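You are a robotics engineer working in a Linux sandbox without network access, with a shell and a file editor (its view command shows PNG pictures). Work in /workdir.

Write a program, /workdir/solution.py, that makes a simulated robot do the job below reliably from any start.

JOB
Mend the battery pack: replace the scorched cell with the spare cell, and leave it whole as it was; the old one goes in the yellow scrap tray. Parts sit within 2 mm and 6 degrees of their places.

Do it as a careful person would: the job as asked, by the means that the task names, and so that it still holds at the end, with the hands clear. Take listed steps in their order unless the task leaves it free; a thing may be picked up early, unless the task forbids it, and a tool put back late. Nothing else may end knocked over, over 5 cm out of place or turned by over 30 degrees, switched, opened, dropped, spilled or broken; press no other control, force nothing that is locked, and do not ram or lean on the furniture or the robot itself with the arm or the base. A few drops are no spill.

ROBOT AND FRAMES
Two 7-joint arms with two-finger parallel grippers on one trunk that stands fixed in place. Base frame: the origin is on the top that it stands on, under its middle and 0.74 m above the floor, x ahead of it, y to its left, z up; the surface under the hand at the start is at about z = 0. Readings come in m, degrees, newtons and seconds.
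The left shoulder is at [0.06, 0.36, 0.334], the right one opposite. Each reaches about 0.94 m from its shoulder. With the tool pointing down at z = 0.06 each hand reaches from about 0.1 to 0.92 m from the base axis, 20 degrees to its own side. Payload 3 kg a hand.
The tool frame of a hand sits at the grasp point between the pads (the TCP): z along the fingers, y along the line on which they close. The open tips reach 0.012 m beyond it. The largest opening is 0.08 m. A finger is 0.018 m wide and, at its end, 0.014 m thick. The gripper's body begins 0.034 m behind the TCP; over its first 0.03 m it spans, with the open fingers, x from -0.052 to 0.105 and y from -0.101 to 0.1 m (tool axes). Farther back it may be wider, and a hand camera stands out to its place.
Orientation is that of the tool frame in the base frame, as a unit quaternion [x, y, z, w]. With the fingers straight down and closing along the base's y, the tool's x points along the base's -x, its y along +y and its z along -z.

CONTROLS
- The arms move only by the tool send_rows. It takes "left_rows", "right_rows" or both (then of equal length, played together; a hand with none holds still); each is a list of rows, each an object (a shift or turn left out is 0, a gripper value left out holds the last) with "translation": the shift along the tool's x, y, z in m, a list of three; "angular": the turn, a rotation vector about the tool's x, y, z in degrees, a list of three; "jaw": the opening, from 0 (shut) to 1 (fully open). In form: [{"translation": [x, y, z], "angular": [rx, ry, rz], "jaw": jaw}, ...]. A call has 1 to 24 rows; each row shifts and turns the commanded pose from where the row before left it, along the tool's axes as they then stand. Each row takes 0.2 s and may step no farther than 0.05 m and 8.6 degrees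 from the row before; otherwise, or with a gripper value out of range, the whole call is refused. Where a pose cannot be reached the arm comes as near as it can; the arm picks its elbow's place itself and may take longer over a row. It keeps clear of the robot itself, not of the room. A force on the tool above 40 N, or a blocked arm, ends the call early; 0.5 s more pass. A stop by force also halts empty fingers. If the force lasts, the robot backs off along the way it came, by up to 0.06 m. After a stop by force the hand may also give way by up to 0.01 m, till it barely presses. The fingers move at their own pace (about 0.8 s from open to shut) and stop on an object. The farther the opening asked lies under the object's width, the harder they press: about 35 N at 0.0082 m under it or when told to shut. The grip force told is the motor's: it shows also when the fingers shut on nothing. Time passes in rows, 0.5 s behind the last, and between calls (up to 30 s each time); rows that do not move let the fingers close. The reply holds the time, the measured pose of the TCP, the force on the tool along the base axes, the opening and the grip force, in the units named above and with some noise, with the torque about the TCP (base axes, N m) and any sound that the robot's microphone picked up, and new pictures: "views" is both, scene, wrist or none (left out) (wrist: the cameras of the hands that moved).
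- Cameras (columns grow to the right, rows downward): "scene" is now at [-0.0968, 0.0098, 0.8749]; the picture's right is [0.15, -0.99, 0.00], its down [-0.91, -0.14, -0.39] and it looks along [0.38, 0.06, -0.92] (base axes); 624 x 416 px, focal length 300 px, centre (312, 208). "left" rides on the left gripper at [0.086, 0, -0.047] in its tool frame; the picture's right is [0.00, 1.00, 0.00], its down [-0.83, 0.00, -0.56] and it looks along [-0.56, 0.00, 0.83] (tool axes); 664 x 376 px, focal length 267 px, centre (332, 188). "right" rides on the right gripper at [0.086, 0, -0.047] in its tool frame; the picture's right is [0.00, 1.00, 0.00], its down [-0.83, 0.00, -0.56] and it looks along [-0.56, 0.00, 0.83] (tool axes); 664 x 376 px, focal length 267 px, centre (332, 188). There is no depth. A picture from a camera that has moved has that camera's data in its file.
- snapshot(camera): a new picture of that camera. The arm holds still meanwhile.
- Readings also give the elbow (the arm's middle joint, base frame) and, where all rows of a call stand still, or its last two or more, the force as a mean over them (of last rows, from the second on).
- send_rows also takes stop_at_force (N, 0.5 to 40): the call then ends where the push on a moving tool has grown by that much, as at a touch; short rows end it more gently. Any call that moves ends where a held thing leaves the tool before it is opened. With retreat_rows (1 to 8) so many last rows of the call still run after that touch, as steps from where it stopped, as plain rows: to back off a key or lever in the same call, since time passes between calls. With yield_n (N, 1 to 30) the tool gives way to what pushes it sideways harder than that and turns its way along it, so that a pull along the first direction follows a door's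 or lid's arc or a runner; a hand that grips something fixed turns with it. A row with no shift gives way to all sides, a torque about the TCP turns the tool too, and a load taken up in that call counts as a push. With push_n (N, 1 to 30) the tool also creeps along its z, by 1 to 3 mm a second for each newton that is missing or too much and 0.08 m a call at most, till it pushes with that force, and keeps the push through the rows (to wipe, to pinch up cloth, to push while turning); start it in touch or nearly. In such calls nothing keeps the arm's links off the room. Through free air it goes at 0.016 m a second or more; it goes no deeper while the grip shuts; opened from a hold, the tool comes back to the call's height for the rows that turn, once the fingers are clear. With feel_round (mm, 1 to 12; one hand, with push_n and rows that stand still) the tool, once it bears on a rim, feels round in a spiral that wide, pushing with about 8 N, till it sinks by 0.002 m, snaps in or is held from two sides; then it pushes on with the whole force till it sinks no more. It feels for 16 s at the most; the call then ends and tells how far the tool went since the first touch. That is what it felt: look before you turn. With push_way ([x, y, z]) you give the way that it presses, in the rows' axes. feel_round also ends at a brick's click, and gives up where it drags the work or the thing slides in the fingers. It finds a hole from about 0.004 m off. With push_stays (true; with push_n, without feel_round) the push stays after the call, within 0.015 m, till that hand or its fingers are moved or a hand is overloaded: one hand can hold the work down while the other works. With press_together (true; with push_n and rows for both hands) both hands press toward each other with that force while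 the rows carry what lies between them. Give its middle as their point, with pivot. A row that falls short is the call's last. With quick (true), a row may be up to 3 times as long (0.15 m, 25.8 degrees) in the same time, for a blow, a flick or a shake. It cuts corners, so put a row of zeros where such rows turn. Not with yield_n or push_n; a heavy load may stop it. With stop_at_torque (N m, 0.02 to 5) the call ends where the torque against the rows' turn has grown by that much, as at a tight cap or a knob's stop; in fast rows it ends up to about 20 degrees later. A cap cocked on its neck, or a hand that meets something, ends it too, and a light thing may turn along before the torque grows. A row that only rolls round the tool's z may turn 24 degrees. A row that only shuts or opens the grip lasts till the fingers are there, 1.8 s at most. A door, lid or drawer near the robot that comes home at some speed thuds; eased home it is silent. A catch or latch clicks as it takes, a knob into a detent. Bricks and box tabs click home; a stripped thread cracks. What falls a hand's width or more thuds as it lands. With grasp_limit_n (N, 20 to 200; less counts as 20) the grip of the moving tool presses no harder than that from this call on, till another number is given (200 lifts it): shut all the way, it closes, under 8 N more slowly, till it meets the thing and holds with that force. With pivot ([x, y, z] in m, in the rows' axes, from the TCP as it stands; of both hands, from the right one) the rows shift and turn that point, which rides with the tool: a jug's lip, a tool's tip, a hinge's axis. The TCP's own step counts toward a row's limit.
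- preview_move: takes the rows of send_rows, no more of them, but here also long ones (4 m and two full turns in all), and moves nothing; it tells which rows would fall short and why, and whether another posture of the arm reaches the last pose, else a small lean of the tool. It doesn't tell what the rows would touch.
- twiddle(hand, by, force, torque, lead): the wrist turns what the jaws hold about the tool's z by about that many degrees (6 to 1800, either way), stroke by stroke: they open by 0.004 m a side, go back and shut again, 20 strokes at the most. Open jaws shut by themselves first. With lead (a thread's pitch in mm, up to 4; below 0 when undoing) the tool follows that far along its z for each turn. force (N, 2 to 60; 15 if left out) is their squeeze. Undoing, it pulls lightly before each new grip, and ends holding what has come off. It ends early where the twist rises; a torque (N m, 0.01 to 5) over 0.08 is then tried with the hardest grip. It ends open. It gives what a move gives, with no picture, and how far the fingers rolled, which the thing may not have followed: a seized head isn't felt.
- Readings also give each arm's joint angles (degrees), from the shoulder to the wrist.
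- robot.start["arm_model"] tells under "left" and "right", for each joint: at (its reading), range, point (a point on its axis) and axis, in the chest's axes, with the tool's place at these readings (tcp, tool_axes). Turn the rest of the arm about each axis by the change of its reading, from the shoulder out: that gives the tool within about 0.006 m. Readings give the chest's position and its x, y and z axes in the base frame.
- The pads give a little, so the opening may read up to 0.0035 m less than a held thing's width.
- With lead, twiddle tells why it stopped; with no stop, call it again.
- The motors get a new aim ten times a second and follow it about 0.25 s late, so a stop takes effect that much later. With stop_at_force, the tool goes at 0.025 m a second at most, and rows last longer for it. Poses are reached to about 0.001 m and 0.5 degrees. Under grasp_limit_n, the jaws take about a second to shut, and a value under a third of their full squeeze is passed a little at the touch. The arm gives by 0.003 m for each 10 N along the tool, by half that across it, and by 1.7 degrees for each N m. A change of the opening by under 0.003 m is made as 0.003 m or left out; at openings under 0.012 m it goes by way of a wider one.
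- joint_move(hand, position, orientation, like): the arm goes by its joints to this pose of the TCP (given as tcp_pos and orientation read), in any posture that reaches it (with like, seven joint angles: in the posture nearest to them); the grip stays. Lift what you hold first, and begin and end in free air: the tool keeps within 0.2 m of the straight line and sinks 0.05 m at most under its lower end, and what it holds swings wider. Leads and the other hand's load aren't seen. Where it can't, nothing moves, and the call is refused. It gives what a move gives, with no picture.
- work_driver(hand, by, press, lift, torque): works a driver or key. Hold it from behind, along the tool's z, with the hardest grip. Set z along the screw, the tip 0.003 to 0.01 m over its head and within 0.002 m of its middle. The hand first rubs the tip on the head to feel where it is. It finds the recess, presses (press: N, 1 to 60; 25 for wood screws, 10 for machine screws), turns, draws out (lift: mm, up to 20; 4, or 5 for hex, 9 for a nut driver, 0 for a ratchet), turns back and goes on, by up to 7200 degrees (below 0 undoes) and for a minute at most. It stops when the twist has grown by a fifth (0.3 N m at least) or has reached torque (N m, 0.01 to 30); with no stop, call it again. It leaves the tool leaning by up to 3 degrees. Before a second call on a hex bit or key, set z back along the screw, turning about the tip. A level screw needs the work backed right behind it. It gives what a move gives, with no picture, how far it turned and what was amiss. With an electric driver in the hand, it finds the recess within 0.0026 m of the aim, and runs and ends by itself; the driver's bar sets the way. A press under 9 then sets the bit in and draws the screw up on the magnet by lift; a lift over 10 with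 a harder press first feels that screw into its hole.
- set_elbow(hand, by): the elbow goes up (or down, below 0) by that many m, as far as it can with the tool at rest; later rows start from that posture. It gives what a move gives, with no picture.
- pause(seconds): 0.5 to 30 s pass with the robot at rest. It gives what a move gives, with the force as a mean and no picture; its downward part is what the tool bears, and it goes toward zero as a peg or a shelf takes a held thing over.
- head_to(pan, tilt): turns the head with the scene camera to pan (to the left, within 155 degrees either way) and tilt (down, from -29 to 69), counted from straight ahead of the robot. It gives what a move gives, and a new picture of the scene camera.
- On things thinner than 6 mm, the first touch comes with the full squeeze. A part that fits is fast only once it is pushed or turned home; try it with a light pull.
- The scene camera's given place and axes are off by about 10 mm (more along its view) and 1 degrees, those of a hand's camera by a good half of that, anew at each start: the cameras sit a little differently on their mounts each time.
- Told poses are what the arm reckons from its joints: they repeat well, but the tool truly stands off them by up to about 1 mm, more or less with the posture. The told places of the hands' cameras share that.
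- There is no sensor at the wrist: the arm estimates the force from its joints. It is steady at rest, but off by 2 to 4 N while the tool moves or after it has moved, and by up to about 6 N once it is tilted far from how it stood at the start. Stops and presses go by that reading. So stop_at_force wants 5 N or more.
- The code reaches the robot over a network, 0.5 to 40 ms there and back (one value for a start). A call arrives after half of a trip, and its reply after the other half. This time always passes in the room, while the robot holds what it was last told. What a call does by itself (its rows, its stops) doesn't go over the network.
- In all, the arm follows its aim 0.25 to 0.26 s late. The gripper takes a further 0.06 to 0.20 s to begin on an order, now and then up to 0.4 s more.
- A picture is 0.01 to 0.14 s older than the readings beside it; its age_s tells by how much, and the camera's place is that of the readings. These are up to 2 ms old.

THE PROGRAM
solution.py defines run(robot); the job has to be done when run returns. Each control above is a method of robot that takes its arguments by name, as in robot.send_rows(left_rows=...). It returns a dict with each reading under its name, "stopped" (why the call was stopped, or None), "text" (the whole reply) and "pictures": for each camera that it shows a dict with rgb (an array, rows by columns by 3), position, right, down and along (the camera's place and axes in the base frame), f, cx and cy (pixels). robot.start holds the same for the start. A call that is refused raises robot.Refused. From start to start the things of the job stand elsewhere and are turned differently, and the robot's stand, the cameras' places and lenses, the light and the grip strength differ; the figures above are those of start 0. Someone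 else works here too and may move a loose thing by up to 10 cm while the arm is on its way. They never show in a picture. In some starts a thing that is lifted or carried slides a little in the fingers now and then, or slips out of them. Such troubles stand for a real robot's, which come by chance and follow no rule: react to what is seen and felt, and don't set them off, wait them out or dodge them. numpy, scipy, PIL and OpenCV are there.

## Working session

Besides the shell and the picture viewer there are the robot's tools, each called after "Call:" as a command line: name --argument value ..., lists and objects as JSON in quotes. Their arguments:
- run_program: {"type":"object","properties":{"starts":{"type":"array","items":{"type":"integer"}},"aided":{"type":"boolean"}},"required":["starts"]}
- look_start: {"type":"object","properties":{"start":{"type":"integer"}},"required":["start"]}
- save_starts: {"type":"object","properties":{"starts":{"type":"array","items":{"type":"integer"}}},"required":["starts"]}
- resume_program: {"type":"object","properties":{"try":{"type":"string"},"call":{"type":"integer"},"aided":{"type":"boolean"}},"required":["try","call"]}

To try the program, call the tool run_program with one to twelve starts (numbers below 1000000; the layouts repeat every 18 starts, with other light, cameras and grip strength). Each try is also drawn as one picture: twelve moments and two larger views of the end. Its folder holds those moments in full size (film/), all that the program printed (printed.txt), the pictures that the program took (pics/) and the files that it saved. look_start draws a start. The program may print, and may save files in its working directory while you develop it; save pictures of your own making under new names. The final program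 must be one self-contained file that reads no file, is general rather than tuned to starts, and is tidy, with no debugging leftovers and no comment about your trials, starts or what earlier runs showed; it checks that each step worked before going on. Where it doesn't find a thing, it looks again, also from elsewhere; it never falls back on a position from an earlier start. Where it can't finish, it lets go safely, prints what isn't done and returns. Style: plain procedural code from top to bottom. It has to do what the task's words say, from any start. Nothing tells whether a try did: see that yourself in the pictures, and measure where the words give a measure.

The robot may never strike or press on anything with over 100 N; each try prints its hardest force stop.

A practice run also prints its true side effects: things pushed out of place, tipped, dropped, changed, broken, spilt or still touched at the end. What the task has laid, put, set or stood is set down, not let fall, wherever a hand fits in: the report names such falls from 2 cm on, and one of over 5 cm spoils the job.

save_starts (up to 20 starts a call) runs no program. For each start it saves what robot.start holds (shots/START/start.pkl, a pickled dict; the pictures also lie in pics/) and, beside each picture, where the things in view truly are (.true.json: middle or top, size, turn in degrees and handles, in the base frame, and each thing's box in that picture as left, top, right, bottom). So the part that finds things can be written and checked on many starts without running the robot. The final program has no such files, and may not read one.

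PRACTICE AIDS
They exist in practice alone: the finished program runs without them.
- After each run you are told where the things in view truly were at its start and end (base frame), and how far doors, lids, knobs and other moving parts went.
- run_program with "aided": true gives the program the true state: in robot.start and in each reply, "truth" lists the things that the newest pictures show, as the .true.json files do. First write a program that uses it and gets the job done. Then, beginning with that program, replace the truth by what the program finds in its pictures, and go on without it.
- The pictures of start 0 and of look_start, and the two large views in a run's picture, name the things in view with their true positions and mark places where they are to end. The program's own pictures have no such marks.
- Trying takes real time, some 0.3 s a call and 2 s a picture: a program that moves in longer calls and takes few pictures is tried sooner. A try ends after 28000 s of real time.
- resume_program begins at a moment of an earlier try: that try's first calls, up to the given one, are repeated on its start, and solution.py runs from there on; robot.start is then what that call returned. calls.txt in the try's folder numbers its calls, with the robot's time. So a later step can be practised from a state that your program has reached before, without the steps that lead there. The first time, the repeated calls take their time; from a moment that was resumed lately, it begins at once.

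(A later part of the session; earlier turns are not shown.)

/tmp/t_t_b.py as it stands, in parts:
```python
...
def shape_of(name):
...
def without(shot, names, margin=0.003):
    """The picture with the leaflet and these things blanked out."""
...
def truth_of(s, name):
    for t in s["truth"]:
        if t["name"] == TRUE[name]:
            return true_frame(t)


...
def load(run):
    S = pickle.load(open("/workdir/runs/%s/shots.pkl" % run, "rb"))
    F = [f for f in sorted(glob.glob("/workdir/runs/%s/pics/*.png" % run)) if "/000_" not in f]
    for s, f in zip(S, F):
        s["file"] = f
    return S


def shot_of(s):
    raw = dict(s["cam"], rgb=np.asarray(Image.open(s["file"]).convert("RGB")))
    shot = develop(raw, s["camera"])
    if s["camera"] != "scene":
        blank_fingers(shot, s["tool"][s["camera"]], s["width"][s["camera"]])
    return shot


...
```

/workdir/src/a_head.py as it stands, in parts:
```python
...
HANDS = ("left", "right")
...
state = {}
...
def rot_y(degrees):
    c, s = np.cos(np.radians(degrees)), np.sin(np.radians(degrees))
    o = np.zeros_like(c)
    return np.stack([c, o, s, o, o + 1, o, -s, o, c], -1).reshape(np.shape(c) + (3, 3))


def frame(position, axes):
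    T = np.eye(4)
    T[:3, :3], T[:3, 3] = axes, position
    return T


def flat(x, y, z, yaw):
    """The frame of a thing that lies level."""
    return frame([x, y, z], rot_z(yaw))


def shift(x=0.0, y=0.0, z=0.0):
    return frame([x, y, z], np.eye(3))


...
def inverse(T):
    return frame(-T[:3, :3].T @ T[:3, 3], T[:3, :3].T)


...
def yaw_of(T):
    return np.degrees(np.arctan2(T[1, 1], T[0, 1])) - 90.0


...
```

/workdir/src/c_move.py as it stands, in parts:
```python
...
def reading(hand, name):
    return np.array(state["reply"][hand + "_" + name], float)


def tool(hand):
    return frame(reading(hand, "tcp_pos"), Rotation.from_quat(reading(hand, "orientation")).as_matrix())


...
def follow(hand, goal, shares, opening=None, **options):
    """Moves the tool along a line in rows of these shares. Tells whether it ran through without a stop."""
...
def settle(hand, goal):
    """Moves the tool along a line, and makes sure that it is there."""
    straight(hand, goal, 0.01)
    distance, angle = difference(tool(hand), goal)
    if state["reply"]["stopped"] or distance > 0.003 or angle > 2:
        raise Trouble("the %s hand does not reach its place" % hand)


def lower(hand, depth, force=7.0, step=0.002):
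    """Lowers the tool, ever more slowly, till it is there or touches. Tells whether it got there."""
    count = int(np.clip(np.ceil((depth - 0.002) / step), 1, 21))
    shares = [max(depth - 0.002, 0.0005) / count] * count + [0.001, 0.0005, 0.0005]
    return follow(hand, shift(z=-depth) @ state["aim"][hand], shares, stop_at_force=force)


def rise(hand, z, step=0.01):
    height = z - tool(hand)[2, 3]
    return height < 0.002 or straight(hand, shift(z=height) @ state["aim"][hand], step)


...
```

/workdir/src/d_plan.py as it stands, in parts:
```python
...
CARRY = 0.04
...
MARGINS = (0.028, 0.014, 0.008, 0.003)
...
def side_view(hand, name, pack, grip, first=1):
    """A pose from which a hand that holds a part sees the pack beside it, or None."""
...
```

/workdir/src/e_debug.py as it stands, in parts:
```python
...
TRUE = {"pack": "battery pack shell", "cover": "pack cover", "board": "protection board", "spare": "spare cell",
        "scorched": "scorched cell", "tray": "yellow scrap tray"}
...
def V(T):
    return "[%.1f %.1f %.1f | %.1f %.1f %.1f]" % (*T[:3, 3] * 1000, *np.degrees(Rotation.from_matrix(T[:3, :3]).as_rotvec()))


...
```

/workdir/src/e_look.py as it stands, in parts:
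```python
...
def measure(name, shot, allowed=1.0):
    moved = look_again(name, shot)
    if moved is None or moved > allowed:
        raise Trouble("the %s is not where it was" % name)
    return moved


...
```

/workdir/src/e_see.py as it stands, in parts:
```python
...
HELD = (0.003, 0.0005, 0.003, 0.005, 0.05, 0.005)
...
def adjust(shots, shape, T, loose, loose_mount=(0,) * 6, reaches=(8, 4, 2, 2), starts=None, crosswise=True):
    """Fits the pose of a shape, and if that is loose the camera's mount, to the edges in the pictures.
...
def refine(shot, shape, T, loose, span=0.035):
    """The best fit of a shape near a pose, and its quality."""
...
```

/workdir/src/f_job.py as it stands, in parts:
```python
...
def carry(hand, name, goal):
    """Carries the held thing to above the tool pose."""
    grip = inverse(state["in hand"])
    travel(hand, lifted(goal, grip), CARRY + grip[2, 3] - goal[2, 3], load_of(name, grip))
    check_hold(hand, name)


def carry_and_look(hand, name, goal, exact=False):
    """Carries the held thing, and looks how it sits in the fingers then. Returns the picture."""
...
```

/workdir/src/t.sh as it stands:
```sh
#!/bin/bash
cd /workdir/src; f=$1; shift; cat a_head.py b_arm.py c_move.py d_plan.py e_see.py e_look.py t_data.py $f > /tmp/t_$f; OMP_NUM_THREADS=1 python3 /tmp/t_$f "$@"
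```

```bash
cd /workdir && grep -h -B3 "led in\|RETRY put in cover" runs/02[04]_*/log.txt | grep -v "grip\|>>\|close cover\|^--" | sed 's/see #[0-9]* //; s/(0\.[^)]*)//; s/tilt.*//' | cut -c1-150
```

```text
[ 277.6] left carry cover : cover q 0.68  d [0.0 -0.7 -0.3 | 0.1 -0.4 -0.0] err [0.9 -1.4 0.1 | 0.3 -0.3 -0.6] 
[ 277.6] left carry cover : pack q 0.76  d [0.6 0.8 -0.7 | -0.1 -0.0 0.5] err [0.8 0.0 -1.2 | -0.1 -0.0 -0.1] 
[ 288.9] led in [3.0 -0.4 9.0 | 0.1 0.0 -0.1] True
[ 290.4] right carry cover : cover q 0.65  d [-2.3 1.1 0.4 | -0.2 1.4 0.1] err [-2.2 0.1 0.5 | -0.4 1.3 0.2] 
[ 290.4] right carry cover : pack q 0.75  d [0.0 -0.4 -0.2 | -0.0 0.2 0.0] err [0.1 -0.8 -0.7 | -0.0 0.2 0.2] 
[ 300.7] led in [2.1 0.3 19.2 | 0.4 -0.6 0.3] True
[ 300.7] RETRY put in cover
[ 340.6] right carry cover : cover q 0.70  d [-0.3 0.2 -0.3 | -0.0 0.2 0.1] err [0.4 -0.8 0.1 | -0.1 0.4 -0.6] 
[ 340.6] right carry cover : pack q 0.80  d [-0.4 -3.2 0.6 | -0.1 0.0 0.1] err [0.7 -1.3 0.1 | -0.1 0.0 -0.6] 
[ 352.4] led in [-3.2 -0.1 9.1 | 0.1 0.1 0.0] False
[ 267.2] right carry cover : cover q 0.72  d [-0.1 -0.8 -0.5 | 0.1 0.1 -0.0] err [-0.1 -0.7 -0.6 | 0.2 -0.1 -0.1] 
[ 267.2] right carry cover : pack q 0.67  d [0.2 0.3 -0.6 | 0.1 0.2 0.1] err [-0.5 -1.2 -1.1 | 0.1 0.2 0.1] 
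[ 278.0] led in [2.9 -0.3 8.9 | 0.0 -0.1 -0.0] False
[ 241.9] left carry cover : cover q 0.59  d [-0.1 -0.4 -0.2 | 0.2 -0.2 0.0] err [1.2 -0.3 -0.1 | 0.1 -0.1 -0.2] 
[ 241.9] left carry cover : pack q 0.80  d [0.6 0.7 -0.5 | 0.0 -0.0 0.0] err [1.4 0.2 -1.0 | 0.0 -0.0 -0.1] 
[ 249.3] RETRY put in cover
[ 251.9] left carry cover : cover q 0.68  d [0.7 -0.2 -0.7 | 0.1 0.1 -0.1] err [1.0 -0.9 -0.9 | -0.2 0.5 -0.3] 
[ 251.9] left carry cover : pack q 0.82  d [1.1 -0.4 -0.2 | 0.0 0.2 0.2] err [1.2 0.4 -0.7 | 0.0 0.2 0.1] 
[ 262.9] led in [2.9 0.8 8.6 | 0.1 0.5 0.4] False
[ 248.1] right carry cover : cover q 0.68  d [0.3 -0.5 -0.4 | 0.1 0.3 -0.5] err [1.1 -1.0 -0.1 | 0.2 0.2 -0.7] 
[ 248.1] right carry cover : pack q 0.74  d [-0.3 -0.7 0.3 | -0.1 0.1 0.4] err [1.6 -1.5 -0.2 | -0.1 0.1 0.2] 
[ 259.4] led in [2.8 -0.2 8.8 | -0.1 0.3 0.1] False
[ 264.7] right carry cover : cover q 0.68  d [-0.2 0.8 0.2 | -0.0 0.0 0.0] err [1.3 0.3 0.3 | -0.1 -0.1 0.4] 
[ 264.7] right carry cover : pack q 0.68  d [0.2 0.8 -0.0 | -0.0 0.0 0.3] err [0.4 1.8 -0.5 | -0.0 0.0 0.9] 
[ 274.6] led in [3.7 -0.4 19.9 | -0.2 -0.2 -0.1] True
[ 274.6] RETRY put in cover
[ 278.0] right carry cover : cover q 0.69  d [-0.2 -0.2 -0.1 | 0.0 -0.2 0.2] err [0.5 0.3 0.2 | 0.2 0.1 0.0] 
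[ 278.0] right carry cover : pack q 0.66  d [3.1 -0.3 0.1 | 0.0 0.0 -0.2] err [0.5 0.5 -0.4 | 0.0 0.0 0.6] 
[ 289.9] led in [2.8 0.3 9.4 | 0.1 0.1 0.2] False
[ 281.1] right carry cover : cover q 0.73  d [-0.7 0.9 -0.8 | -0.1 0.0 -0.0] err [-0.3 1.4 -1.1 | 0.0 -0.2 -0.0] 
[ 281.1] right carry cover : pack q 0.61  d [-0.9 0.0 -0.9 | -0.1 -0.1 -0.0] err [0.0 1.5 -1.4 | -0.1 -0.1 -0.3] 
[ 291.9] led in [-2.8 -0.2 8.9 | -0.1 -0.1 0.0] False
[ 436.8] route left  (0.2056 0.0279 0.0573 -95.8) 3 2.5 cpu
[ 444.0] left carry cover : cover q 0.77  d [-0.1 -0.4 -0.5 | 0.0 0.1 0.1] err [0.5 -0.1 -0.1 | 0.2 -0.2 -0.1] 
[ 444.0] left carry cover : pack q 0.80  d [-0.3 0.3 -0.1 | -0.1 0.2 -0.0] err [0.3 -0.1 -0.6 | -0.1 0.2 -0.0] 
[ 455.2] led in [3.0 0.1 8.9 | 0.1 0.2 -0.0] False
```

```bash
cd /workdir && grep -n "snapshot" runs/024_start74/calls.txt | tail -6; python3 - <<'E'
import json,glob
f=sorted(glob.glob('/workdir/shots/*/pics/*scene.true.json'))[0]
print(open(f).read()[:1200])
E
cat > src/x_yplay.py <<'E'


def run(robot):
    import pickle
    s = pickle.load(open("/workdir/runs/024_start74/shots.pkl", "rb"))[37]["state"]
    state.clear()
    state.update(robot=robot, reply=robot.start, sounds=[], margin=MARGINS[1], chance=np.random.default_rng(0), failed=[], scrapped=True, width=0.034)
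    state.update(s)
    state["aim"] = {hand: tool(hand) for hand in HANDS}
    hand, name = "right", "cover"
    rel = lambda: V(inverse(state["at"]["pack"]) @ tool(hand) @ state["in hand"])
    def side():
        found = []
        before = state["at"]["pack"]
        for sd in (1, -1):
            view = side_view(hand, name, state["at"]["pack"], inverse(state["in hand"]), sd)
            measure("pack", carry_and_look(hand, name, view, True))
            found.append(state["at"]["pack"])
            print("  side", sd, "pack moved", V(inverse(before) @ state["at"]["pack"]), "in hand", V(inverse(state["in hand"]))[:16])
        state["at"]["pack"] = flat(*(found[0][:3, 3] + found[1][:3, 3]) / 2, (yaw_of(found[0]) + yaw_of(found[1])) / 2)
    side()
    for dy in (0, 0.001, -0.001, 0.002, -0.002, 0.003, -0.003, 0.0045, -0.0045):
        pack = state["at"]["pack"]
        g = pack @ shift(z=0.04) @ inverse(state["in hand"])
        carry(hand, name, g)
        end = np.sign(inverse(state["in hand"])[0, 0]) * -1
        poses = [pack @ frame((end * along, dy, z), rot_y(end * pitch)) @ inverse(state["in hand"])
                 for along, z, pitch in ((-0.003, CARRY, 3), (-0.003, 0.031, 3), (0.002, 0.031, 3), (0.003, 0.024, 0))]
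        settle(hand, poses[0])
        oks = [follow(hand, pose, [1] * 5, stop_at_force=8.0) for pose in poses[1:]]
        ok = lower(hand, 0.014)
        print("dy", dy, oks, ok, rel(), reading(hand, "force"))
        rise(hand, 0.057, 0.005)
        side()
E
cd src; cat a_head.py b_arm.py c_move.py d_plan.py e_see.py e_look.py e_debug.py f_job.py x_yplay.py > ../solution.py
```

```text
148:148 237.2 s snapshot
151:151 247.1 s snapshot
153:153 248.7 s snapshot
160:160 264.8 s snapshot
169:169 278.0 s snapshot
185:185 299.3 s snapshot
{"time_s": 0.0, "things": [{"name": "battery pack shell", "centre": [0.283, 0.005, 0.016], "size": [0.26, 0.034, 0.031], "yaw": -53.0, "tilt": 0, "foot_top_z": [0.0, 0.031], "box": [295, 180, 374, 229]}, {"name": "spare cell", "centre": [0.214, -0.267, 0.009], "size": [0.064, 0.018, 0.018], "yaw": 174.0, "tilt": 0, "foot_top_z": [0.0, 0.018], "box": [419, 228, 428, 250]}, {"name": "pack cover", "centre": [0.283, 0.005, 0.02], "size": [0.215, 0.034, 0.023], "yaw": -53.0, "tilt": 0, "foot_top_z": [0.008, 0.031], "box": [302, 183, 368, 225]}, {"name": "scrap", "top": [0.285, 0.25, 0.004], "size": [0.124, 0.079], "yaw": -52.0}, {"name": "leaflet", "centre": [0.532, 0.058, 0.133], "size": [0.42, 0.193, 0.265], "yaw": -91.0, "tilt": 0, "foot_top_z": [0.0, 0.265], "box": [260, 56, 413, 171]}, {"name": "spare cell rest", "centre": [0.278, -0.165, 0.003], "size": [0.076, 0.036, 0.007], "yaw": -90.0, "tilt": 0, "foot_top_z": [0.0, 0.007], "box": [376, 208, 402, 222]}, {"name": "yellow scrap tray", "centre": [0.285, 0.25, 0.013], "size": [0.13, 0.085, 0.025], "yaw": -52.0, "tilt": 0, "foot_top_z": [0.0, 0.025], "box": [234, 174, 282, 214]}]}
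```

Call:
resume_program --try "024_start74" --call 159 --aided true

```text
start 74: the program ran to its end; ended at 425 s after 103 calls; force stops 0; side effects: pk cover is still touched; picture: runs/025_start74/film.png
truly, at the start (base frame, m): battery pack shell middle [0.246, 0.094, 0.016], turned -128.0 degrees; spare cell middle [0.228, -0.081, 0.009], turned -92.0 degrees; pack cover middle [0.246, 0.094, 0.02], turned -128.0 degrees; scrap top [0.238, 0.299, 0.004], turned -78.0 degrees; leaflet middle [0.516, 0.156, 0.133], turned -80.0 degrees; spare cell rest middle [0.278, -0.115, 0.003], turned -90.0 degrees; yellow scrap tray middle [0.238, 0.299, 0.013], turned -78.0 degrees
truly, at the end (base frame, m): battery pack shell middle [0.23, 0.072, 0.016], turned -127.0 degrees; lithium cell middle [0.273, 0.128, 0.012], turned -126.0 degrees; spare cell middle [0.231, 0.072, 0.012], turned -127.0 degrees; lithium cell middle [0.187, 0.014, 0.012], turned -127.0 degrees; protection board middle [0.23, 0.072, 0.025], turned -127.0 degrees; pack cover middle [0.208, 0.15, 0.052], turned -127.0 degrees; scorched cell middle [0.236, 0.298, 0.013], turned -47.0 degrees; scrap top [0.238, 0.299, 0.004], turned -78.0 degrees; yellow scrap tray middle [0.238, 0.299, 0.013], turned -78.0 degrees; spare cell rest middle [0.278, -0.115, 0.003], turned -90.0 degrees; leaflet middle [0.516, 0.156, 0.133], turned -80.0 degrees
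  side 1 pack moved [0.3 0.9 0.0 | 0.0 0.0 -0.1] in hand [0.7 -0.9 16.6 |
  side -1 pack moved [0.5 1.1 0.0 | 0.0 0.0 -0.1] in hand [0.6 -0.9 16.7 |
dy 0 [True, True, True] True [2.4 -0.5 10.9 | -0.1 0.3 0.2] [ 0.   1.  -1.6]
  side 1 pack moved [2.4 -0.5 0.0 | 0.0 0.0 0.4] in hand [0.4 -0.7 16.6 |
  side -1 pack moved [2.3 -0.4 0.0 | 0.0 0.0 0.4] in hand [0.6 -0.7 16.9 |
dy 0.001 [True, True, True] True [3.3 0.3 10.9 | -0.1 0.0 0.1] [0.8 1.2 0.8]
  side 1 pack moved [3.7 0.7 0.0 | 0.0 0.0 0.1] in hand [0.4 -0.8 16.7 |
  side -1 pack moved [2.6 0.3 0.0 | 0.0 0.0 0.3] in hand [0.6 -0.6 16.5 |
dy -0.001 [True, True, True] True [2.9 -1.2 10.5 | 0.1 0.2 -0.0] [ 1.1  0.6 -1.9]
  side 1 pack moved [3.9 -0.4 0.0 | 0.0 0.0 -0.2] in hand [0.1 -0.7 16.9 |
  side -1 pack moved [2.8 -0.7 0.0 | 0.0 0.0 0.2] in hand [0.7 -0.7 16.9 |
dy 0.002 [True, True, True] True [2.6 2.0 10.5 | 0.1 0.2 -0.1] [ 0.8 -2.5 -0.8]
  side 1 pack moved [3.3 2.2 0.0 | 0.0 0.0 -0.0] in hand [0.3 -0.6 17.1 |
  side -1 pack moved [2.0 1.7 0.0 | 0.0 0.0 0.1] in hand [0.7 -0.6 16.7 |
dy -0.002 [True, True, True] True [3.2 -1.6 10.1 | -0.1 0.1 0.1] [ 0.5 -1.3  0.4]
  side 1 pack moved [3.5 -1.4 0.0 | 0.0 0.0 -0.2] in hand [0.5 -0.6 16.9 |
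  side -1 pack moved [3.2 -1.1 0.0 | 0.0 0.0 0.1] in hand [0.6 -0.7 16.9 |
dy 0.003 [True, True, True] False [2.7 3.5 25.6 | -0.3 0.4 -0.3] [1.  0.6 2.2]
  side 1 pack moved [2.9 1.0 0.0 | 0.0 0.0 0.5] in hand [0.5 -1.0 16.9 |
  side -1 pack moved [2.6 0.4 0.0 | 0.0 0.0 0.7] in hand [0.6 -0.9 16.5 |
dy -0.003 [True, True, True] True [2.9 -3.5 10.2 | -0.1 -0.1 -0.0] [ 0.7 -0.4 -0.3]
  side 1 pack moved [3.1 -2.7 0.0 | 0.0 0.0 -0.1] in hand [0.9 -0.7 16.9 |
  side -1 pack moved [3.5 -2.6 0.0 | 0.0 0.0 -0.1] in hand [0.6 -1.0 16.9 |
dy 0.0045 [True, True, False] False [3.0 4.2 26.4 | 0.1 0.3 -0.1] [2.4 0.4 3.2]
  side 1 pack moved [3.4 -0.4 0.0 | 0.0 0.0 0.1] in hand [0.5 -0.7 17.0 |
  side -1 pack moved [2.8 -0.9 0.0 | 0.0 0.0 0.3] in hand [0.6 -0.9 16.6 |
dy -0.0045 [True, True, False] False [2.5 -4.5 26.8 | 0.5 0.9 0.3] [ 0.7 -0.2  1.1]
  side 1 pack moved [3.7 0.8 0.0 | 0.0 0.0 -0.2] in hand [0.3 -0.6 16.8 |
  side -1 pack moved [3.0 0.1 0.0 | 0.0 0.0 0.0] in hand [0.5 -0.6 16.6 |
```

```bash
cd /workdir && for n in cover board spare scorched pack; do echo == $n; grep -h "carry $n : $n " runs/02[04]_*/log.txt | sed 's/see #[0-9]* //; s/(\-\?0\.[^)]*)//; s/ carry.*: [a-z]* / /' | awk '{s=$0; gsub(/[\[\]|]/," ",s); n=split(s,a," "); for(i=1;i<=n;i++) if(a[i]=="d") k=i; if (a[k+1]^2>1.5||a[k+3]^2>2.5||a[k+5]^2>1.5||a[k-1]<0.55) print $0}' | cut -c1-140; grep -h "carry $n : $n " runs/02[04]_*/log.txt | wc -l; done; cat src/t_data.py | head -80
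```

```text
== cover
[ 335.0] left q 0.53  d [11.7 -0.7 2.1 | 0.1 -0.6 0.1] err [11.0 -1.7 0.0 | 0.2 -0.5 0.1] tilt 4 
[ 346.4] left q 0.76  d [-11.4 0.2 -0.1 | 0.0 3.7 -0.8] err [-0.1 -1.8 0.1 | -0.1 3.6 -0.2] tilt 4 
[ 354.8] right q 0.66  d [-1.3 0.1 0.4 | -0.0 5.0 -0.1] err [-1.2 -0.0 -0.2 | -0.2 4.5 -0.6] tilt 4 
[ 105.7] right q 0.76  d [-1.5 -0.6 -0.1 | 0.0 -0.1 -0.2] err [-0.5 -1.8 -0.7 | -0.2 -0.1 0.2] tilt 0 
[ 100.3] left q 0.63  d [2.3 0.0 -16.3 | -0.0 -6.7 -0.8] err [1.1 -0.8 -0.6 | -0.1 -6.8 -0.7] tilt 8 MOVED
[ 290.4] right q 0.65  d [-2.3 1.1 0.4 | -0.2 1.4 0.1] err [-2.2 0.1 0.5 | -0.4 1.3 0.2] tilt 0 
[ 303.9] right q 0.67  d [3.4 0.2 -0.6 | -0.0 -4.6 -0.4] err [1.2 0.6 0.0 | -0.4 -3.9 -0.6] tilt 4 
[ 107.5] right q 0.76  d [-1.5 -0.6 0.1 | 0.0 -0.2 -0.3] err [-0.6 -1.4 -0.2 | 0.1 -0.3 0.2] tilt 0 
46
== board
[ 166.8] left q 0.91  d [-0.2 -0.7 -1.6 | 0.0 -0.6 -0.5] err [0.8 -1.2 -0.7 | 0.0 -0.6 -0.7] tilt 0 
[ 253.0] left q 0.87  d [0.3 -0.3 -2.6 | 0.0 -0.2 -0.5] err [0.4 -0.7 -0.8 | 0.1 -0.3 -0.7] tilt 0 
35
== spare
[ 251.1] left q 0.71  d [-0.0 -0.3 1.8 | 0.0 -1.5 0.0] err [1.0 -1.2 0.8 | 0.1 -1.4 -0.1] tilt 7 
[ 251.1] left q 0.78  d [2.4 -0.1 1.5 | 0.0 -1.5 -0.0] err [1.4 -0.8 1.7 | 0.0 -1.5 -0.2] tilt 118 
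[ 278.4] right q 0.71  d [3.0 0.7 -0.6 | -0.0 -1.0 0.0] err [1.2 -0.2 -0.2 | -0.1 -1.1 -0.4] tilt 128 
[ 215.6] left q 0.79  d [1.6 0.5 0.2 | -0.0 -0.6 -0.3] err [0.9 0.1 -0.1 | 0.1 -0.5 -0.5] tilt 2 
[ 308.7] left q 0.65  d [0.6 0.6 1.5 | -0.0 -2.3 -0.1] err [1.4 0.9 0.7 | 0.2 -2.2 0.1] tilt 3 
[ 177.9] left q 0.53  d [0.9 0.7 0.6 | -0.0 -0.7 -0.1] err [0.0 0.8 0.3 | 0.0 -0.6 -0.5] tilt 134 
[ 241.3] right q 0.81  d [2.8 0.4 -0.1 | -0.0 -0.7 -0.3] err [1.6 -0.5 0.2 | 0.0 -0.9 0.5] tilt 31 
[ 216.4] right q 0.80  d [-1.6 -1.2 -8.7 | 0.1 -0.9 0.4] err [-0.1 -1.2 0.5 | -0.0 -0.7 0.0] tilt 21 
[ 193.7] left q 0.62  d [0.4 -0.5 2.3 | 0.0 -3.3 0.1] err [0.8 -0.1 2.2 | 0.2 -3.3 -0.2] tilt 1 
[ 190.9] left q 0.68  d [0.4 -0.0 2.0 | -0.0 -2.3 0.0] err [1.4 -0.2 0.9 | -0.3 -2.4 0.0] tilt 3 
[ 188.6] left q 0.68  d [0.7 1.1 1.2 | -0.1 -1.8 -0.2] err [2.2 1.2 1.0 | 0.0 -1.9 -0.3] tilt 3 
[ 231.7] right q 0.69  d [3.0 1.3 0.7 | -0.1 -1.6 -0.1] err [2.0 0.8 0.4 | -0.1 -1.6 -0.5] tilt 10 
[ 353.8] left q 0.73  d [1.4 -0.7 0.1 | 0.0 -0.8 0.2] err [1.2 -0.1 0.0 | -0.2 -0.9 -0.4] tilt 2 
19
== scorched
[ 187.6] right q 0.51  d [-1.4 0.5 -2.7 | -0.0 7.8 -0.1] err [-1.6 0.3 -2.9 | -0.2 7.5 0.1] tilt 3 
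[ 189.1] right q 0.55  d [-0.8 -0.0 -3.2 | 0.0 6.4 -0.0] err [-1.1 0.5 -5.7 | -0.0 6.2 0.0] tilt 8 
[ 149.7] right q 0.76  d [1.8 0.9 -0.0 | -0.0 -0.6 0.0] err [1.1 0.9 0.4 | 0.2 -0.6 -0.6] tilt 4 
[ 291.6] right q 0.71  d [-13.7 -0.2 -0.6 | 0.0 1.6 -0.0] err [-14.1 1.0 -0.2 | -0.1 1.1 1.5] tilt 88 MOVED
[ 175.0] right q 0.82  d [-1.1 1.0 -3.0 | -0.1 8.2 -0.2] err [-1.7 0.7 -3.4 | -0.3 8.4 0.3] tilt 3 
[ 145.3] right q 0.82  d [-0.4 0.7 -2.7 | -0.0 6.6 -0.1] err [0.2 -0.0 -2.4 | -0.0 6.4 -0.1] tilt 3 
[ 183.5] right q 0.61  d [-2.0 0.0 -3.0 | -0.0 7.9 -0.1] err [-1.8 0.4 -3.0 | 0.1 8.0 0.1] tilt 1 
[ 185.0] right q 0.64  d [-0.7 0.2 -3.1 | -0.0 6.3 -0.0] err [-0.9 0.4 -5.8 | 0.1 6.4 0.1] tilt 8 
[ 165.2] right q 0.87  d [-1.7 -1.5 0.2 | 0.1 -0.6 -0.1] err [-0.4 -0.4 0.7 | 0.3 -0.9 -0.3] tilt 5 
[ 160.3] right q 0.76  d [-2.0 -0.4 0.1 | 0.0 -0.9 -0.0] err [-1.4 -0.5 0.6 | 0.1 -0.6 -0.2] tilt 4 
[ 177.0] right q 0.81  d [0.4 -0.5 -3.4 | 0.0 -9.7 -0.1] err [0.1 0.4 -3.3 | 0.1 -9.7 -0.6] tilt 4 
[ 178.5] right q 0.67  d [-0.2 -0.2 0.7 | 0.0 1.6 -0.0] err [-2.1 -0.3 -2.3 | -0.2 1.7 0.1] tilt 10 
[ 224.9] right q 0.52  d [0.3 0.3 2.2 | -0.0 -5.0 -0.0] err [0.4 -0.2 2.5 | 0.2 -4.9 0.1] tilt 38 
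[ 249.5] right q 0.70  d [-0.4 0.5 -1.2 | -0.0 1.5 -0.2] err [-0.8 -0.6 1.8 | 0.0 1.5 0.3] tilt 37 
[ 282.5] right q 0.91  d [-14.3 0.4 0.6 | -0.0 -0.4 -0.0] err [-13.7 -0.4 0.8 | 0.1 0.1 0.4] tilt 36 MOVED
48
== pack
14


import pickle, glob, json, sys
from PIL import Image, ImageDraw
TRUE = {"pack": "battery pack shell", "cover": "pack cover", "board": "protection board", "spare": "spare cell",
        "scorched": "scorched cell", "tray": "yellow scrap tray"}


def true_frame(t):
    return flat(t["centre"][0], t["centre"][1], t["centre"][2] - t["size"][2] / 2, t["yaw"])


def truth_of(s, name):
    for t in s["truth"]:
        if t["name"] == TRUE[name]:
            return true_frame(t)


def P(T):
    return "(%.4f %.4f %.4f %.1f)" % (*T[:3, 3], wrap(yaw_of(T)))


def V(T):
    return np.concatenate([T[:3, 3] * 1000, np.degrees(Rotation.from_matrix(T[:3, :3]).as_rotvec())]).round(2)


def load(run):
    S = pickle.load(open("/workdir/runs/%s/shots.pkl" % run, "rb"))
    F = [f for f in sorted(glob.glob("/workdir/runs/%s/pics/*.png" % run)) if "/000_" not in f]
    for s, f in zip(S, F):
        s["file"] = f
    return S


def shot_of(s):
    raw = dict(s["cam"], rgb=np.asarray(Image.open(s["file"]).convert("RGB")))
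    shot = develop(raw, s["camera"])
    if s["camera"] != "scene":
        blank_fingers(shot, s["tool"][s["camera"]], s["width"][s["camera"]])
    return shot


def overlay(shot, shape, T, scale=3, box=None, gamma=0.7):
    rgb = np.clip(shot["rgb"] - 8, 0, 255) / 255
    rgb = (255 * rgb ** gamma * (0.7 + 0.3 * shot["free"][..., None])).astype(np.uint8)
    im = Image.fromarray(rgb).resize((rgb.shape[1] * scale, rgb.shape[0] * scale), Image.BICUBIC)
    d = ImageDraw.Draw(im)
    pts, got, _, w, _ = find_edges(shot, shape, T, 2)
    px = project(shot, apply(inverse(eye(shot)) @ T, pts))
    for p, g, ww in zip(px, got, w):
        x, y = (p + 0.5) * scale
        ok = ww > 0.3 and np.linalg.norm(p - g) < 0.8
        d.rectangle([x - 0.5, y - 0.5, x + 0.5, y + 0.5], fill=(0, 255, 0) if ok else (255, 0, 255))
    if box is None:
        lo, hi = px.min(0) - 12, px.max(0) + 12
        box = (max(0, lo[0]), max(0, lo[1]), min(rgb.shape[1], hi[0]), min(rgb.shape[0], hi[1]))
    im = im.crop(tuple(int(b * scale) for b in box))
    return im if shot["camera"] == "scene" else im.rotate(180)


def sheet(ims, out, width=1900):
    x = y = h = 0
    places = []
    for im in ims:
        if x + im.width > width and x:
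            x, y, h = 0, y + h, 0
        places.append((x, y))
        x, h = x + im.width + 4, max(h, im.height + 4)
    M = Image.new("RGB", (max(p[0] + i.width for p, i in zip(places, ims)), y + h))
    for p, im in zip(places, ims):
        M.paste(im, p)
    M.save(out)


np.set_printoptions(suppress=True, linewidth=160)
state["mount"] = {c: np.eye(4) for c in ("left", "right", "scene")}
RUNS = ["015_start%d" % k for k in range(1, 10)]


def calibrate_run(S, closed, say=True):
```

```bash
cd /workdir && grep -H "carry scorched : scorched " runs/02[04]_*/log.txt | grep "| -\?0.[0-9] -\?[5-9]\.[0-9]" | cut -c1-100; cat > src/t_ih.py <<'E'
# in-hand fits: tight against loose
import os
for r in sys.argv[1:]:
  for n,s in enumerate(load(r)):
    if not s["tag"].startswith("carry"): continue
    name=s["tag"].split()[1]; hand=s["camera"]
    state.update(s["state"]); state.setdefault("astray",set())
    T=truth_of(s,name)
    if T is None: continue
    sh=without(shot_of(s),())
    ex=s["tool"][hand]@state["in hand"]
    shape=shape_of(name)
    tight=adjust([sh],shape,ex,np.multiply(HELD,(0.3,1,0.1,0.1,0.1,0.3)),reaches=(3,2,2))
    loose=refine(sh,shape,ex,HELD)
    tt=[t for t in s["truth"] if t["name"]==TRUE[name]][0]
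    f=lambda F:"%5.1f %5.1f %5.1f %5.1f"%tuple(V(inverse(T)@F)[[0,1,2,4]])
    print(r[4:],n,name,"prior",f(ex),"| tight %.2f"%tight[1],f(tight[0]),"| loose %.2f"%loose[1],f(loose[0]),"tilt",tt["tilt"] if name in("cover","board","pack") else "")
E
cd src; cat par.sh; ls ../runs | grep "02[04]_" | xargs -P 8 -n 1 sh -c 'cp t_ih.py t_ih_$0.py; ./t.sh t_ih_$0.py $0 > /tmp/ih_$0.txt 2>&1; rm t_ih_$0.py'; cat /tmp/ih_02*.txt > /tmp/ih_all.txt; wc -l /tmp/ih_all.txt; awk '{ if ($16-$10>0.001 || 1) print}' /tmp/ih_all.txt | awk '$18-$11>0.03' | sort -k3,3 -s | cut -c1-150
```

```text
runs/020_start67/log.txt:[ 187.6] see #26 right carry scorched : scorched q 0.51 (0.3798 0.0871 0.03
runs/020_start67/log.txt:[ 189.1] see #27 right carry scorched : scorched q 0.55 (0.3873 0.0860 0.03
runs/020_start77/log.txt:[ 175.0] see #26 right carry scorched : scorched q 0.82 (0.3158 0.2636 0.03
runs/020_start78/log.txt:[ 145.3] see #23 right carry scorched : scorched q 0.82 (0.3480 0.1748 0.03
runs/024_start67/log.txt:[ 183.5] see #26 right carry scorched : scorched q 0.61 (0.3807 0.0853 0.03
runs/024_start67/log.txt:[ 185.0] see #27 right carry scorched : scorched q 0.64 (0.3795 0.0908 0.03
runs/024_start75/log.txt:[ 177.0] see #26 right carry scorched : scorched q 0.81 (0.3470 0.1176 0.03
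runs/024_start76/log.txt:[ 224.9] see #26 right carry scorched : scorched q 0.52 (0.2055 0.2899 0.04
#!/bin/bash
# runs a test in two halves
f=$1; for k in 0 1; do cp $f p$k$f; ./t.sh p$k$f $k 2 > /tmp/o$k 2>&1 & done; wait; sort -n /tmp/o[01]; rm p[01]$f
162 /tmp/ih_all.txt
start66 19 board prior   0.5  -0.6  -0.8  -0.2 | tight 0.63   1.0  -1.4  -0.3  -0.1 | loose 0.86   1.0  -1.9  -0.2   0.0 tilt 2
start67 22 board prior   0.4  -1.0  -0.1  -0.0 | tight 0.55   0.8  -0.5   0.1  -0.1 | loose 0.93   0.7   0.1   0.1  -0.1 tilt 1
start66 24 board prior   1.0  -0.5   0.9  -0.0 | tight 0.80   0.5  -1.1  -0.3  -0.2 | loose 0.91   0.8  -1.2  -0.7  -0.6 tilt 0
start66 37 board prior   0.1  -0.5   1.8  -0.2 | tight 0.34  -0.2  -0.5   1.2  -0.6 | loose 0.87   0.4  -0.7  -0.8  -0.3 tilt 0
start67 38 board prior   0.4  -0.8  -0.6   0.0 | tight 0.89   0.3   0.1  -0.8   0.1 | loose 0.93   0.3   0.1  -0.8   0.3 tilt 0
start66 50 cover prior  -0.7  -1.0  -2.1   0.1 | tight 0.00  -0.7  -1.0  -2.1  -0.2 | loose 0.53  11.0  -1.7   0.0  -0.5 tilt 4
start66 52 cover prior  11.3  -1.9   0.2  -0.1 | tight 0.00  11.4  -1.8   0.3   0.3 | loose 0.52   3.0  -1.8  -0.3   1.5 tilt 4
start67 50 cover prior   0.1  -0.1  -0.5  -0.6 | tight 0.00   0.1  -0.1  -0.6  -0.5 | loose 0.65  -1.3  -0.0  -0.2   4.6 tilt 4
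start70 53 cover prior   0.8  -0.8  -0.1  -0.1 | tight 0.00   0.8  -0.5  -0.1  -0.0 | loose 0.71   1.2   0.1  -0.6   0.1 tilt 0
start73 16 cover prior   0.9  -1.2  -0.6  -0.1 | tight 0.00   0.9  -1.9  -0.6  -0.1 | loose 0.76  -0.5  -1.8  -0.7  -0.1 tilt 0
start74 16 cover prior   1.3   0.6   0.1   0.1 | tight 0.00   1.5   0.4   0.1   0.1 | loose 0.79   1.6  -0.4   0.2   0.0 tilt 0
start78 16 cover prior   0.2   0.4  -0.1   0.1 | tight 0.00   0.2   1.1  -0.3   0.4 | loose 0.74  -0.1   1.3  -0.0  -0.2 tilt 0
start78 41 cover prior  -0.3  -0.8  -0.1  -0.2 | tight 0.61  -0.7  -0.2   0.1   0.0 | loose 0.67  -0.8  -0.1  -0.2   0.4 tilt 0
start78 43 cover prior  -0.1   0.4   0.3   0.3 | tight 0.17   0.3   0.5  -0.0   0.0 | loose 0.68  -0.1   0.5   0.1  -0.6 tilt 2
start66 16 cover prior  -1.2  -0.8  15.8  -0.1 | tight 0.03  -1.2  -0.7  15.8  -0.1 | loose 0.15 -12.4  -0.8  14.6   2.6 tilt 8
start66 17 cover prior   0.1  -0.9  -0.0   0.0 | tight 0.78   0.5  -0.9  -0.2  -0.3 | loose 0.91   0.8  -1.0  -0.4  -0.7 tilt 2
start67 42 cover prior   0.1  -1.0   0.1  -0.1 | tight 0.30  -0.1  -1.0   0.1  -0.0 | loose 0.65  -2.2   0.1   0.5   1.3 tilt 0
start67 43 cover prior  -2.2   0.4   0.7   0.7 | tight 0.00  -2.2   0.5   0.8   0.5 | loose 0.56  -1.8   0.5   0.4  -1.6 tilt 4
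start73 16 cover prior   0.9  -0.8  -0.2  -0.1 | tight 0.00   0.9  -1.5  -0.1  -0.2 | loose 0.76  -0.6  -1.4  -0.1  -0.3 tilt 0
start73 36 cover prior   0.8  -0.6   0.3  -0.1 | tight 0.62   1.1  -0.7   0.5  -0.3 | loose 0.68   1.1  -1.0  -0.1   0.2 tilt 0
start67 14 pack prior   0.4  -1.1  -0.6  -0.0 | tight 0.08   0.6  -1.1  -0.6   0.0 | loose 0.78   0.8  -0.0  -0.9   0.1 tilt 0
start75 14 pack prior  -0.6  -0.0  -0.1   0.1 | tight 0.69   0.4   0.7  -0.2  -0.1 | loose 0.77   0.4   0.9  -0.5   0.1 tilt 0
start68 43 pack prior  -0.1   0.4  -0.5   0.0 | tight 0.00   0.1   0.4  -0.5   0.0 | loose 0.80   0.3  -1.0  -0.8   0.1 tilt 0
start66 32 scorched prior  -0.0   0.4  -0.3   0.1 | tight 0.00  -0.1   0.3  -0.3   0.0 | loose 0.79  -1.1  -1.3   0.1  -1.1 tilt 
start69 26 scorched prior   1.6  -0.2  -0.2  -0.2 | tight 0.76   1.1  -0.6  -0.4  -0.5 | loose 0.79   1.7  -0.6   0.0  -1.2 tilt 
start70 23 scorched prior   0.3  -0.1  -0.3   0.3 | tight 0.67  -0.3  -1.2  -0.3   0.1 | loose 0.81   0.1  -1.0  -0.4  -0.9 tilt 
start70 28 scorched prior   0.8  -0.4   0.0  -0.1 | tight 0.57   1.2  -0.5  -0.1   0.1 | loose 0.82   1.5  -0.2  -0.1   0.5 tilt 
start70 32 scorched prior  -0.7  -0.2   0.2   0.1 | tight 0.77  -1.0  -0.8   0.1  -0.1 | loose 0.81  -0.4  -0.9   0.5  -0.6 tilt 
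start70 38 scorched prior   1.4   0.7   0.1   0.5 | tight 0.44   1.1   1.3  -0.1   0.6 | loose 0.57   1.0   1.3  -0.0   0.8 tilt 
start74 27 scorched prior  -0.0   0.9   0.1   0.0 | tight 0.68   0.4   0.9   0.2  -0.0 | loose 0.77   0.8   0.8   0.3  -0.8 tilt 
start74 33 scorched prior  -0.4   1.5   0.5  -0.5 | tight 0.00  -0.4   0.8   0.1  -0.2 | loose 0.69 -13.8   1.1  -0.2  -0.0 tilt 
start78 24 scorched prior   0.4   0.0  -2.9   0.2 | tight 0.82   0.6  -0.1  -2.7   0.1 | loose 0.85   0.4  -0.0  -2.5   0.1 tilt 
start66 28 scorched prior  -0.2  -0.8  -0.4  -0.1 | tight 0.74  -2.3  -1.9  -0.2  -0.1 | loose 0.90  -1.1  -2.0   0.5  -1.2 tilt 
start67 26 scorched prior   0.2   0.3  -0.0   0.0 | tight 0.43  -0.0   0.4  -0.1   0.1 | loose 0.50  -0.2   0.4  -0.3   0.8 tilt 
start73 23 scorched prior   0.6  -0.1   0.5   0.2 | tight 0.39   0.0  -0.5   0.7   0.3 | loose 0.76  -1.4  -0.5   0.6  -0.7 tilt 
start76 26 scorched prior   0.1  -0.5   0.3   0.1 | tight 0.48   0.7  -0.2   0.4   0.1 | loose 0.51   0.7  -0.2   1.8  -0.8 tilt 
start76 33 scorched prior   0.6  -0.7   0.1   0.5 | tight 0.00   0.6  -0.9   0.4   0.3 | loose 0.91 -13.7  -0.4   0.8   0.1 tilt 
start66 37 spare prior   1.0  -0.9  -1.0   0.1 | tight 0.51   1.4  -1.1  -0.8   0.2 | loose 0.69   1.0  -1.2   0.6  -1.2 tilt 
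start67 35 spare prior  -1.0  -0.7   0.2   0.0 | tight 0.55  -0.8  -0.7   0.2  -0.1 | loose 0.78   1.4  -0.8   1.7  -1.5 tilt 
start67 38 spare prior  -1.8  -0.8   0.4  -0.1 | tight 0.65  -0.2   0.0   0.6  -0.2 | loose 0.71   1.2  -0.2  -0.2  -1.1 tilt 
start69 31 spare prior  -0.7  -0.4  -0.3   0.1 | tight 0.70   0.7   0.2   0.0  -0.1 | loose 0.79   0.9   0.1  -0.1  -0.5 tilt 
start70 43 spare prior   0.9   0.3  -0.8   0.1 | tight 0.55   1.3   1.0  -0.8   0.1 | loose 0.63   1.5   0.9   0.1  -1.3 tilt 
start77 31 spare prior  -0.3  -0.3  -0.1  -0.1 | tight 0.59   0.7  -0.5   0.1  -0.1 | loose 0.64   0.5  -0.3   0.4  -0.1 tilt 
start78 28 spare prior  -0.9   0.1  -0.3   0.1 | tight 0.42   0.0   0.9  -0.2   0.1 | loose 0.52   0.1   0.8   0.2  -0.6 tilt 
start66 21 spare prior   1.4  -0.8   0.1   0.1 | tight 0.72   1.5  -0.8   0.2  -0.0 | loose 0.88   1.9  -0.8   0.0  -0.8 tilt 
start66 33 spare prior   1.3  -0.4   0.4   0.0 | tight 0.66   0.8  -0.8   0.5  -0.2 | loose 0.73   1.4  -0.8   0.2  -1.1 tilt 
start67 31 spare prior   0.5  -0.0   0.0   0.0 | tight 0.86   0.8   0.1   0.4  -0.3 | loose 0.90   1.1   0.1   0.2  -0.7 tilt 
start67 34 spare prior  -1.2  -0.9   0.3  -0.2 | tight 0.69   0.8  -0.4   0.6  -0.3 | loose 0.81   1.6  -0.5   0.2  -0.9 tilt 
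start68 31 spare prior   1.5   0.0   9.2   0.1 | tight 0.09   1.4   0.1   9.2   0.1 | loose 0.30  -5.4   0.1   9.0  -0.4 tilt 
start70 28 spare prior   0.3   0.4  -0.1   0.0 | tight 0.54   0.7  -0.2  -0.1   0.0 | loose 0.61   0.9  -0.1   1.7  -2.7 tilt 
start73 28 spare prior   1.0  -0.2  -1.1  -0.0 | tight 0.57   1.5  -0.2  -1.0   0.0 | loose 0.68   1.4  -0.2   0.9  -2.4 tilt 
start74 28 spare prior   1.5   0.1  -0.2  -0.1 | tight 0.59   2.2   1.3  -0.2  -0.1 | loose 0.68   2.2   1.2   1.0  -1.9 tilt 
start75 31 spare prior  -0.4  -0.2   0.3   0.3 | tight 0.66  -0.3   0.3   0.4   0.2 | loose 0.75   0.1   0.2   0.5  -0.8 tilt 
start75 34 spare prior  -0.9  -0.6  -0.3   0.0 | tight 0.39  -0.2   0.5  -0.5  -0.1 | loose 0.65   1.7   0.8   0.2  -1.5 tilt 
start76 44 spare prior  -0.2   0.6  -0.1  -0.0 | tight 0.70   0.7  -0.2   0.1  -0.2 | loose 0.73   1.2  -0.1   0.0  -0.9 tilt 
```

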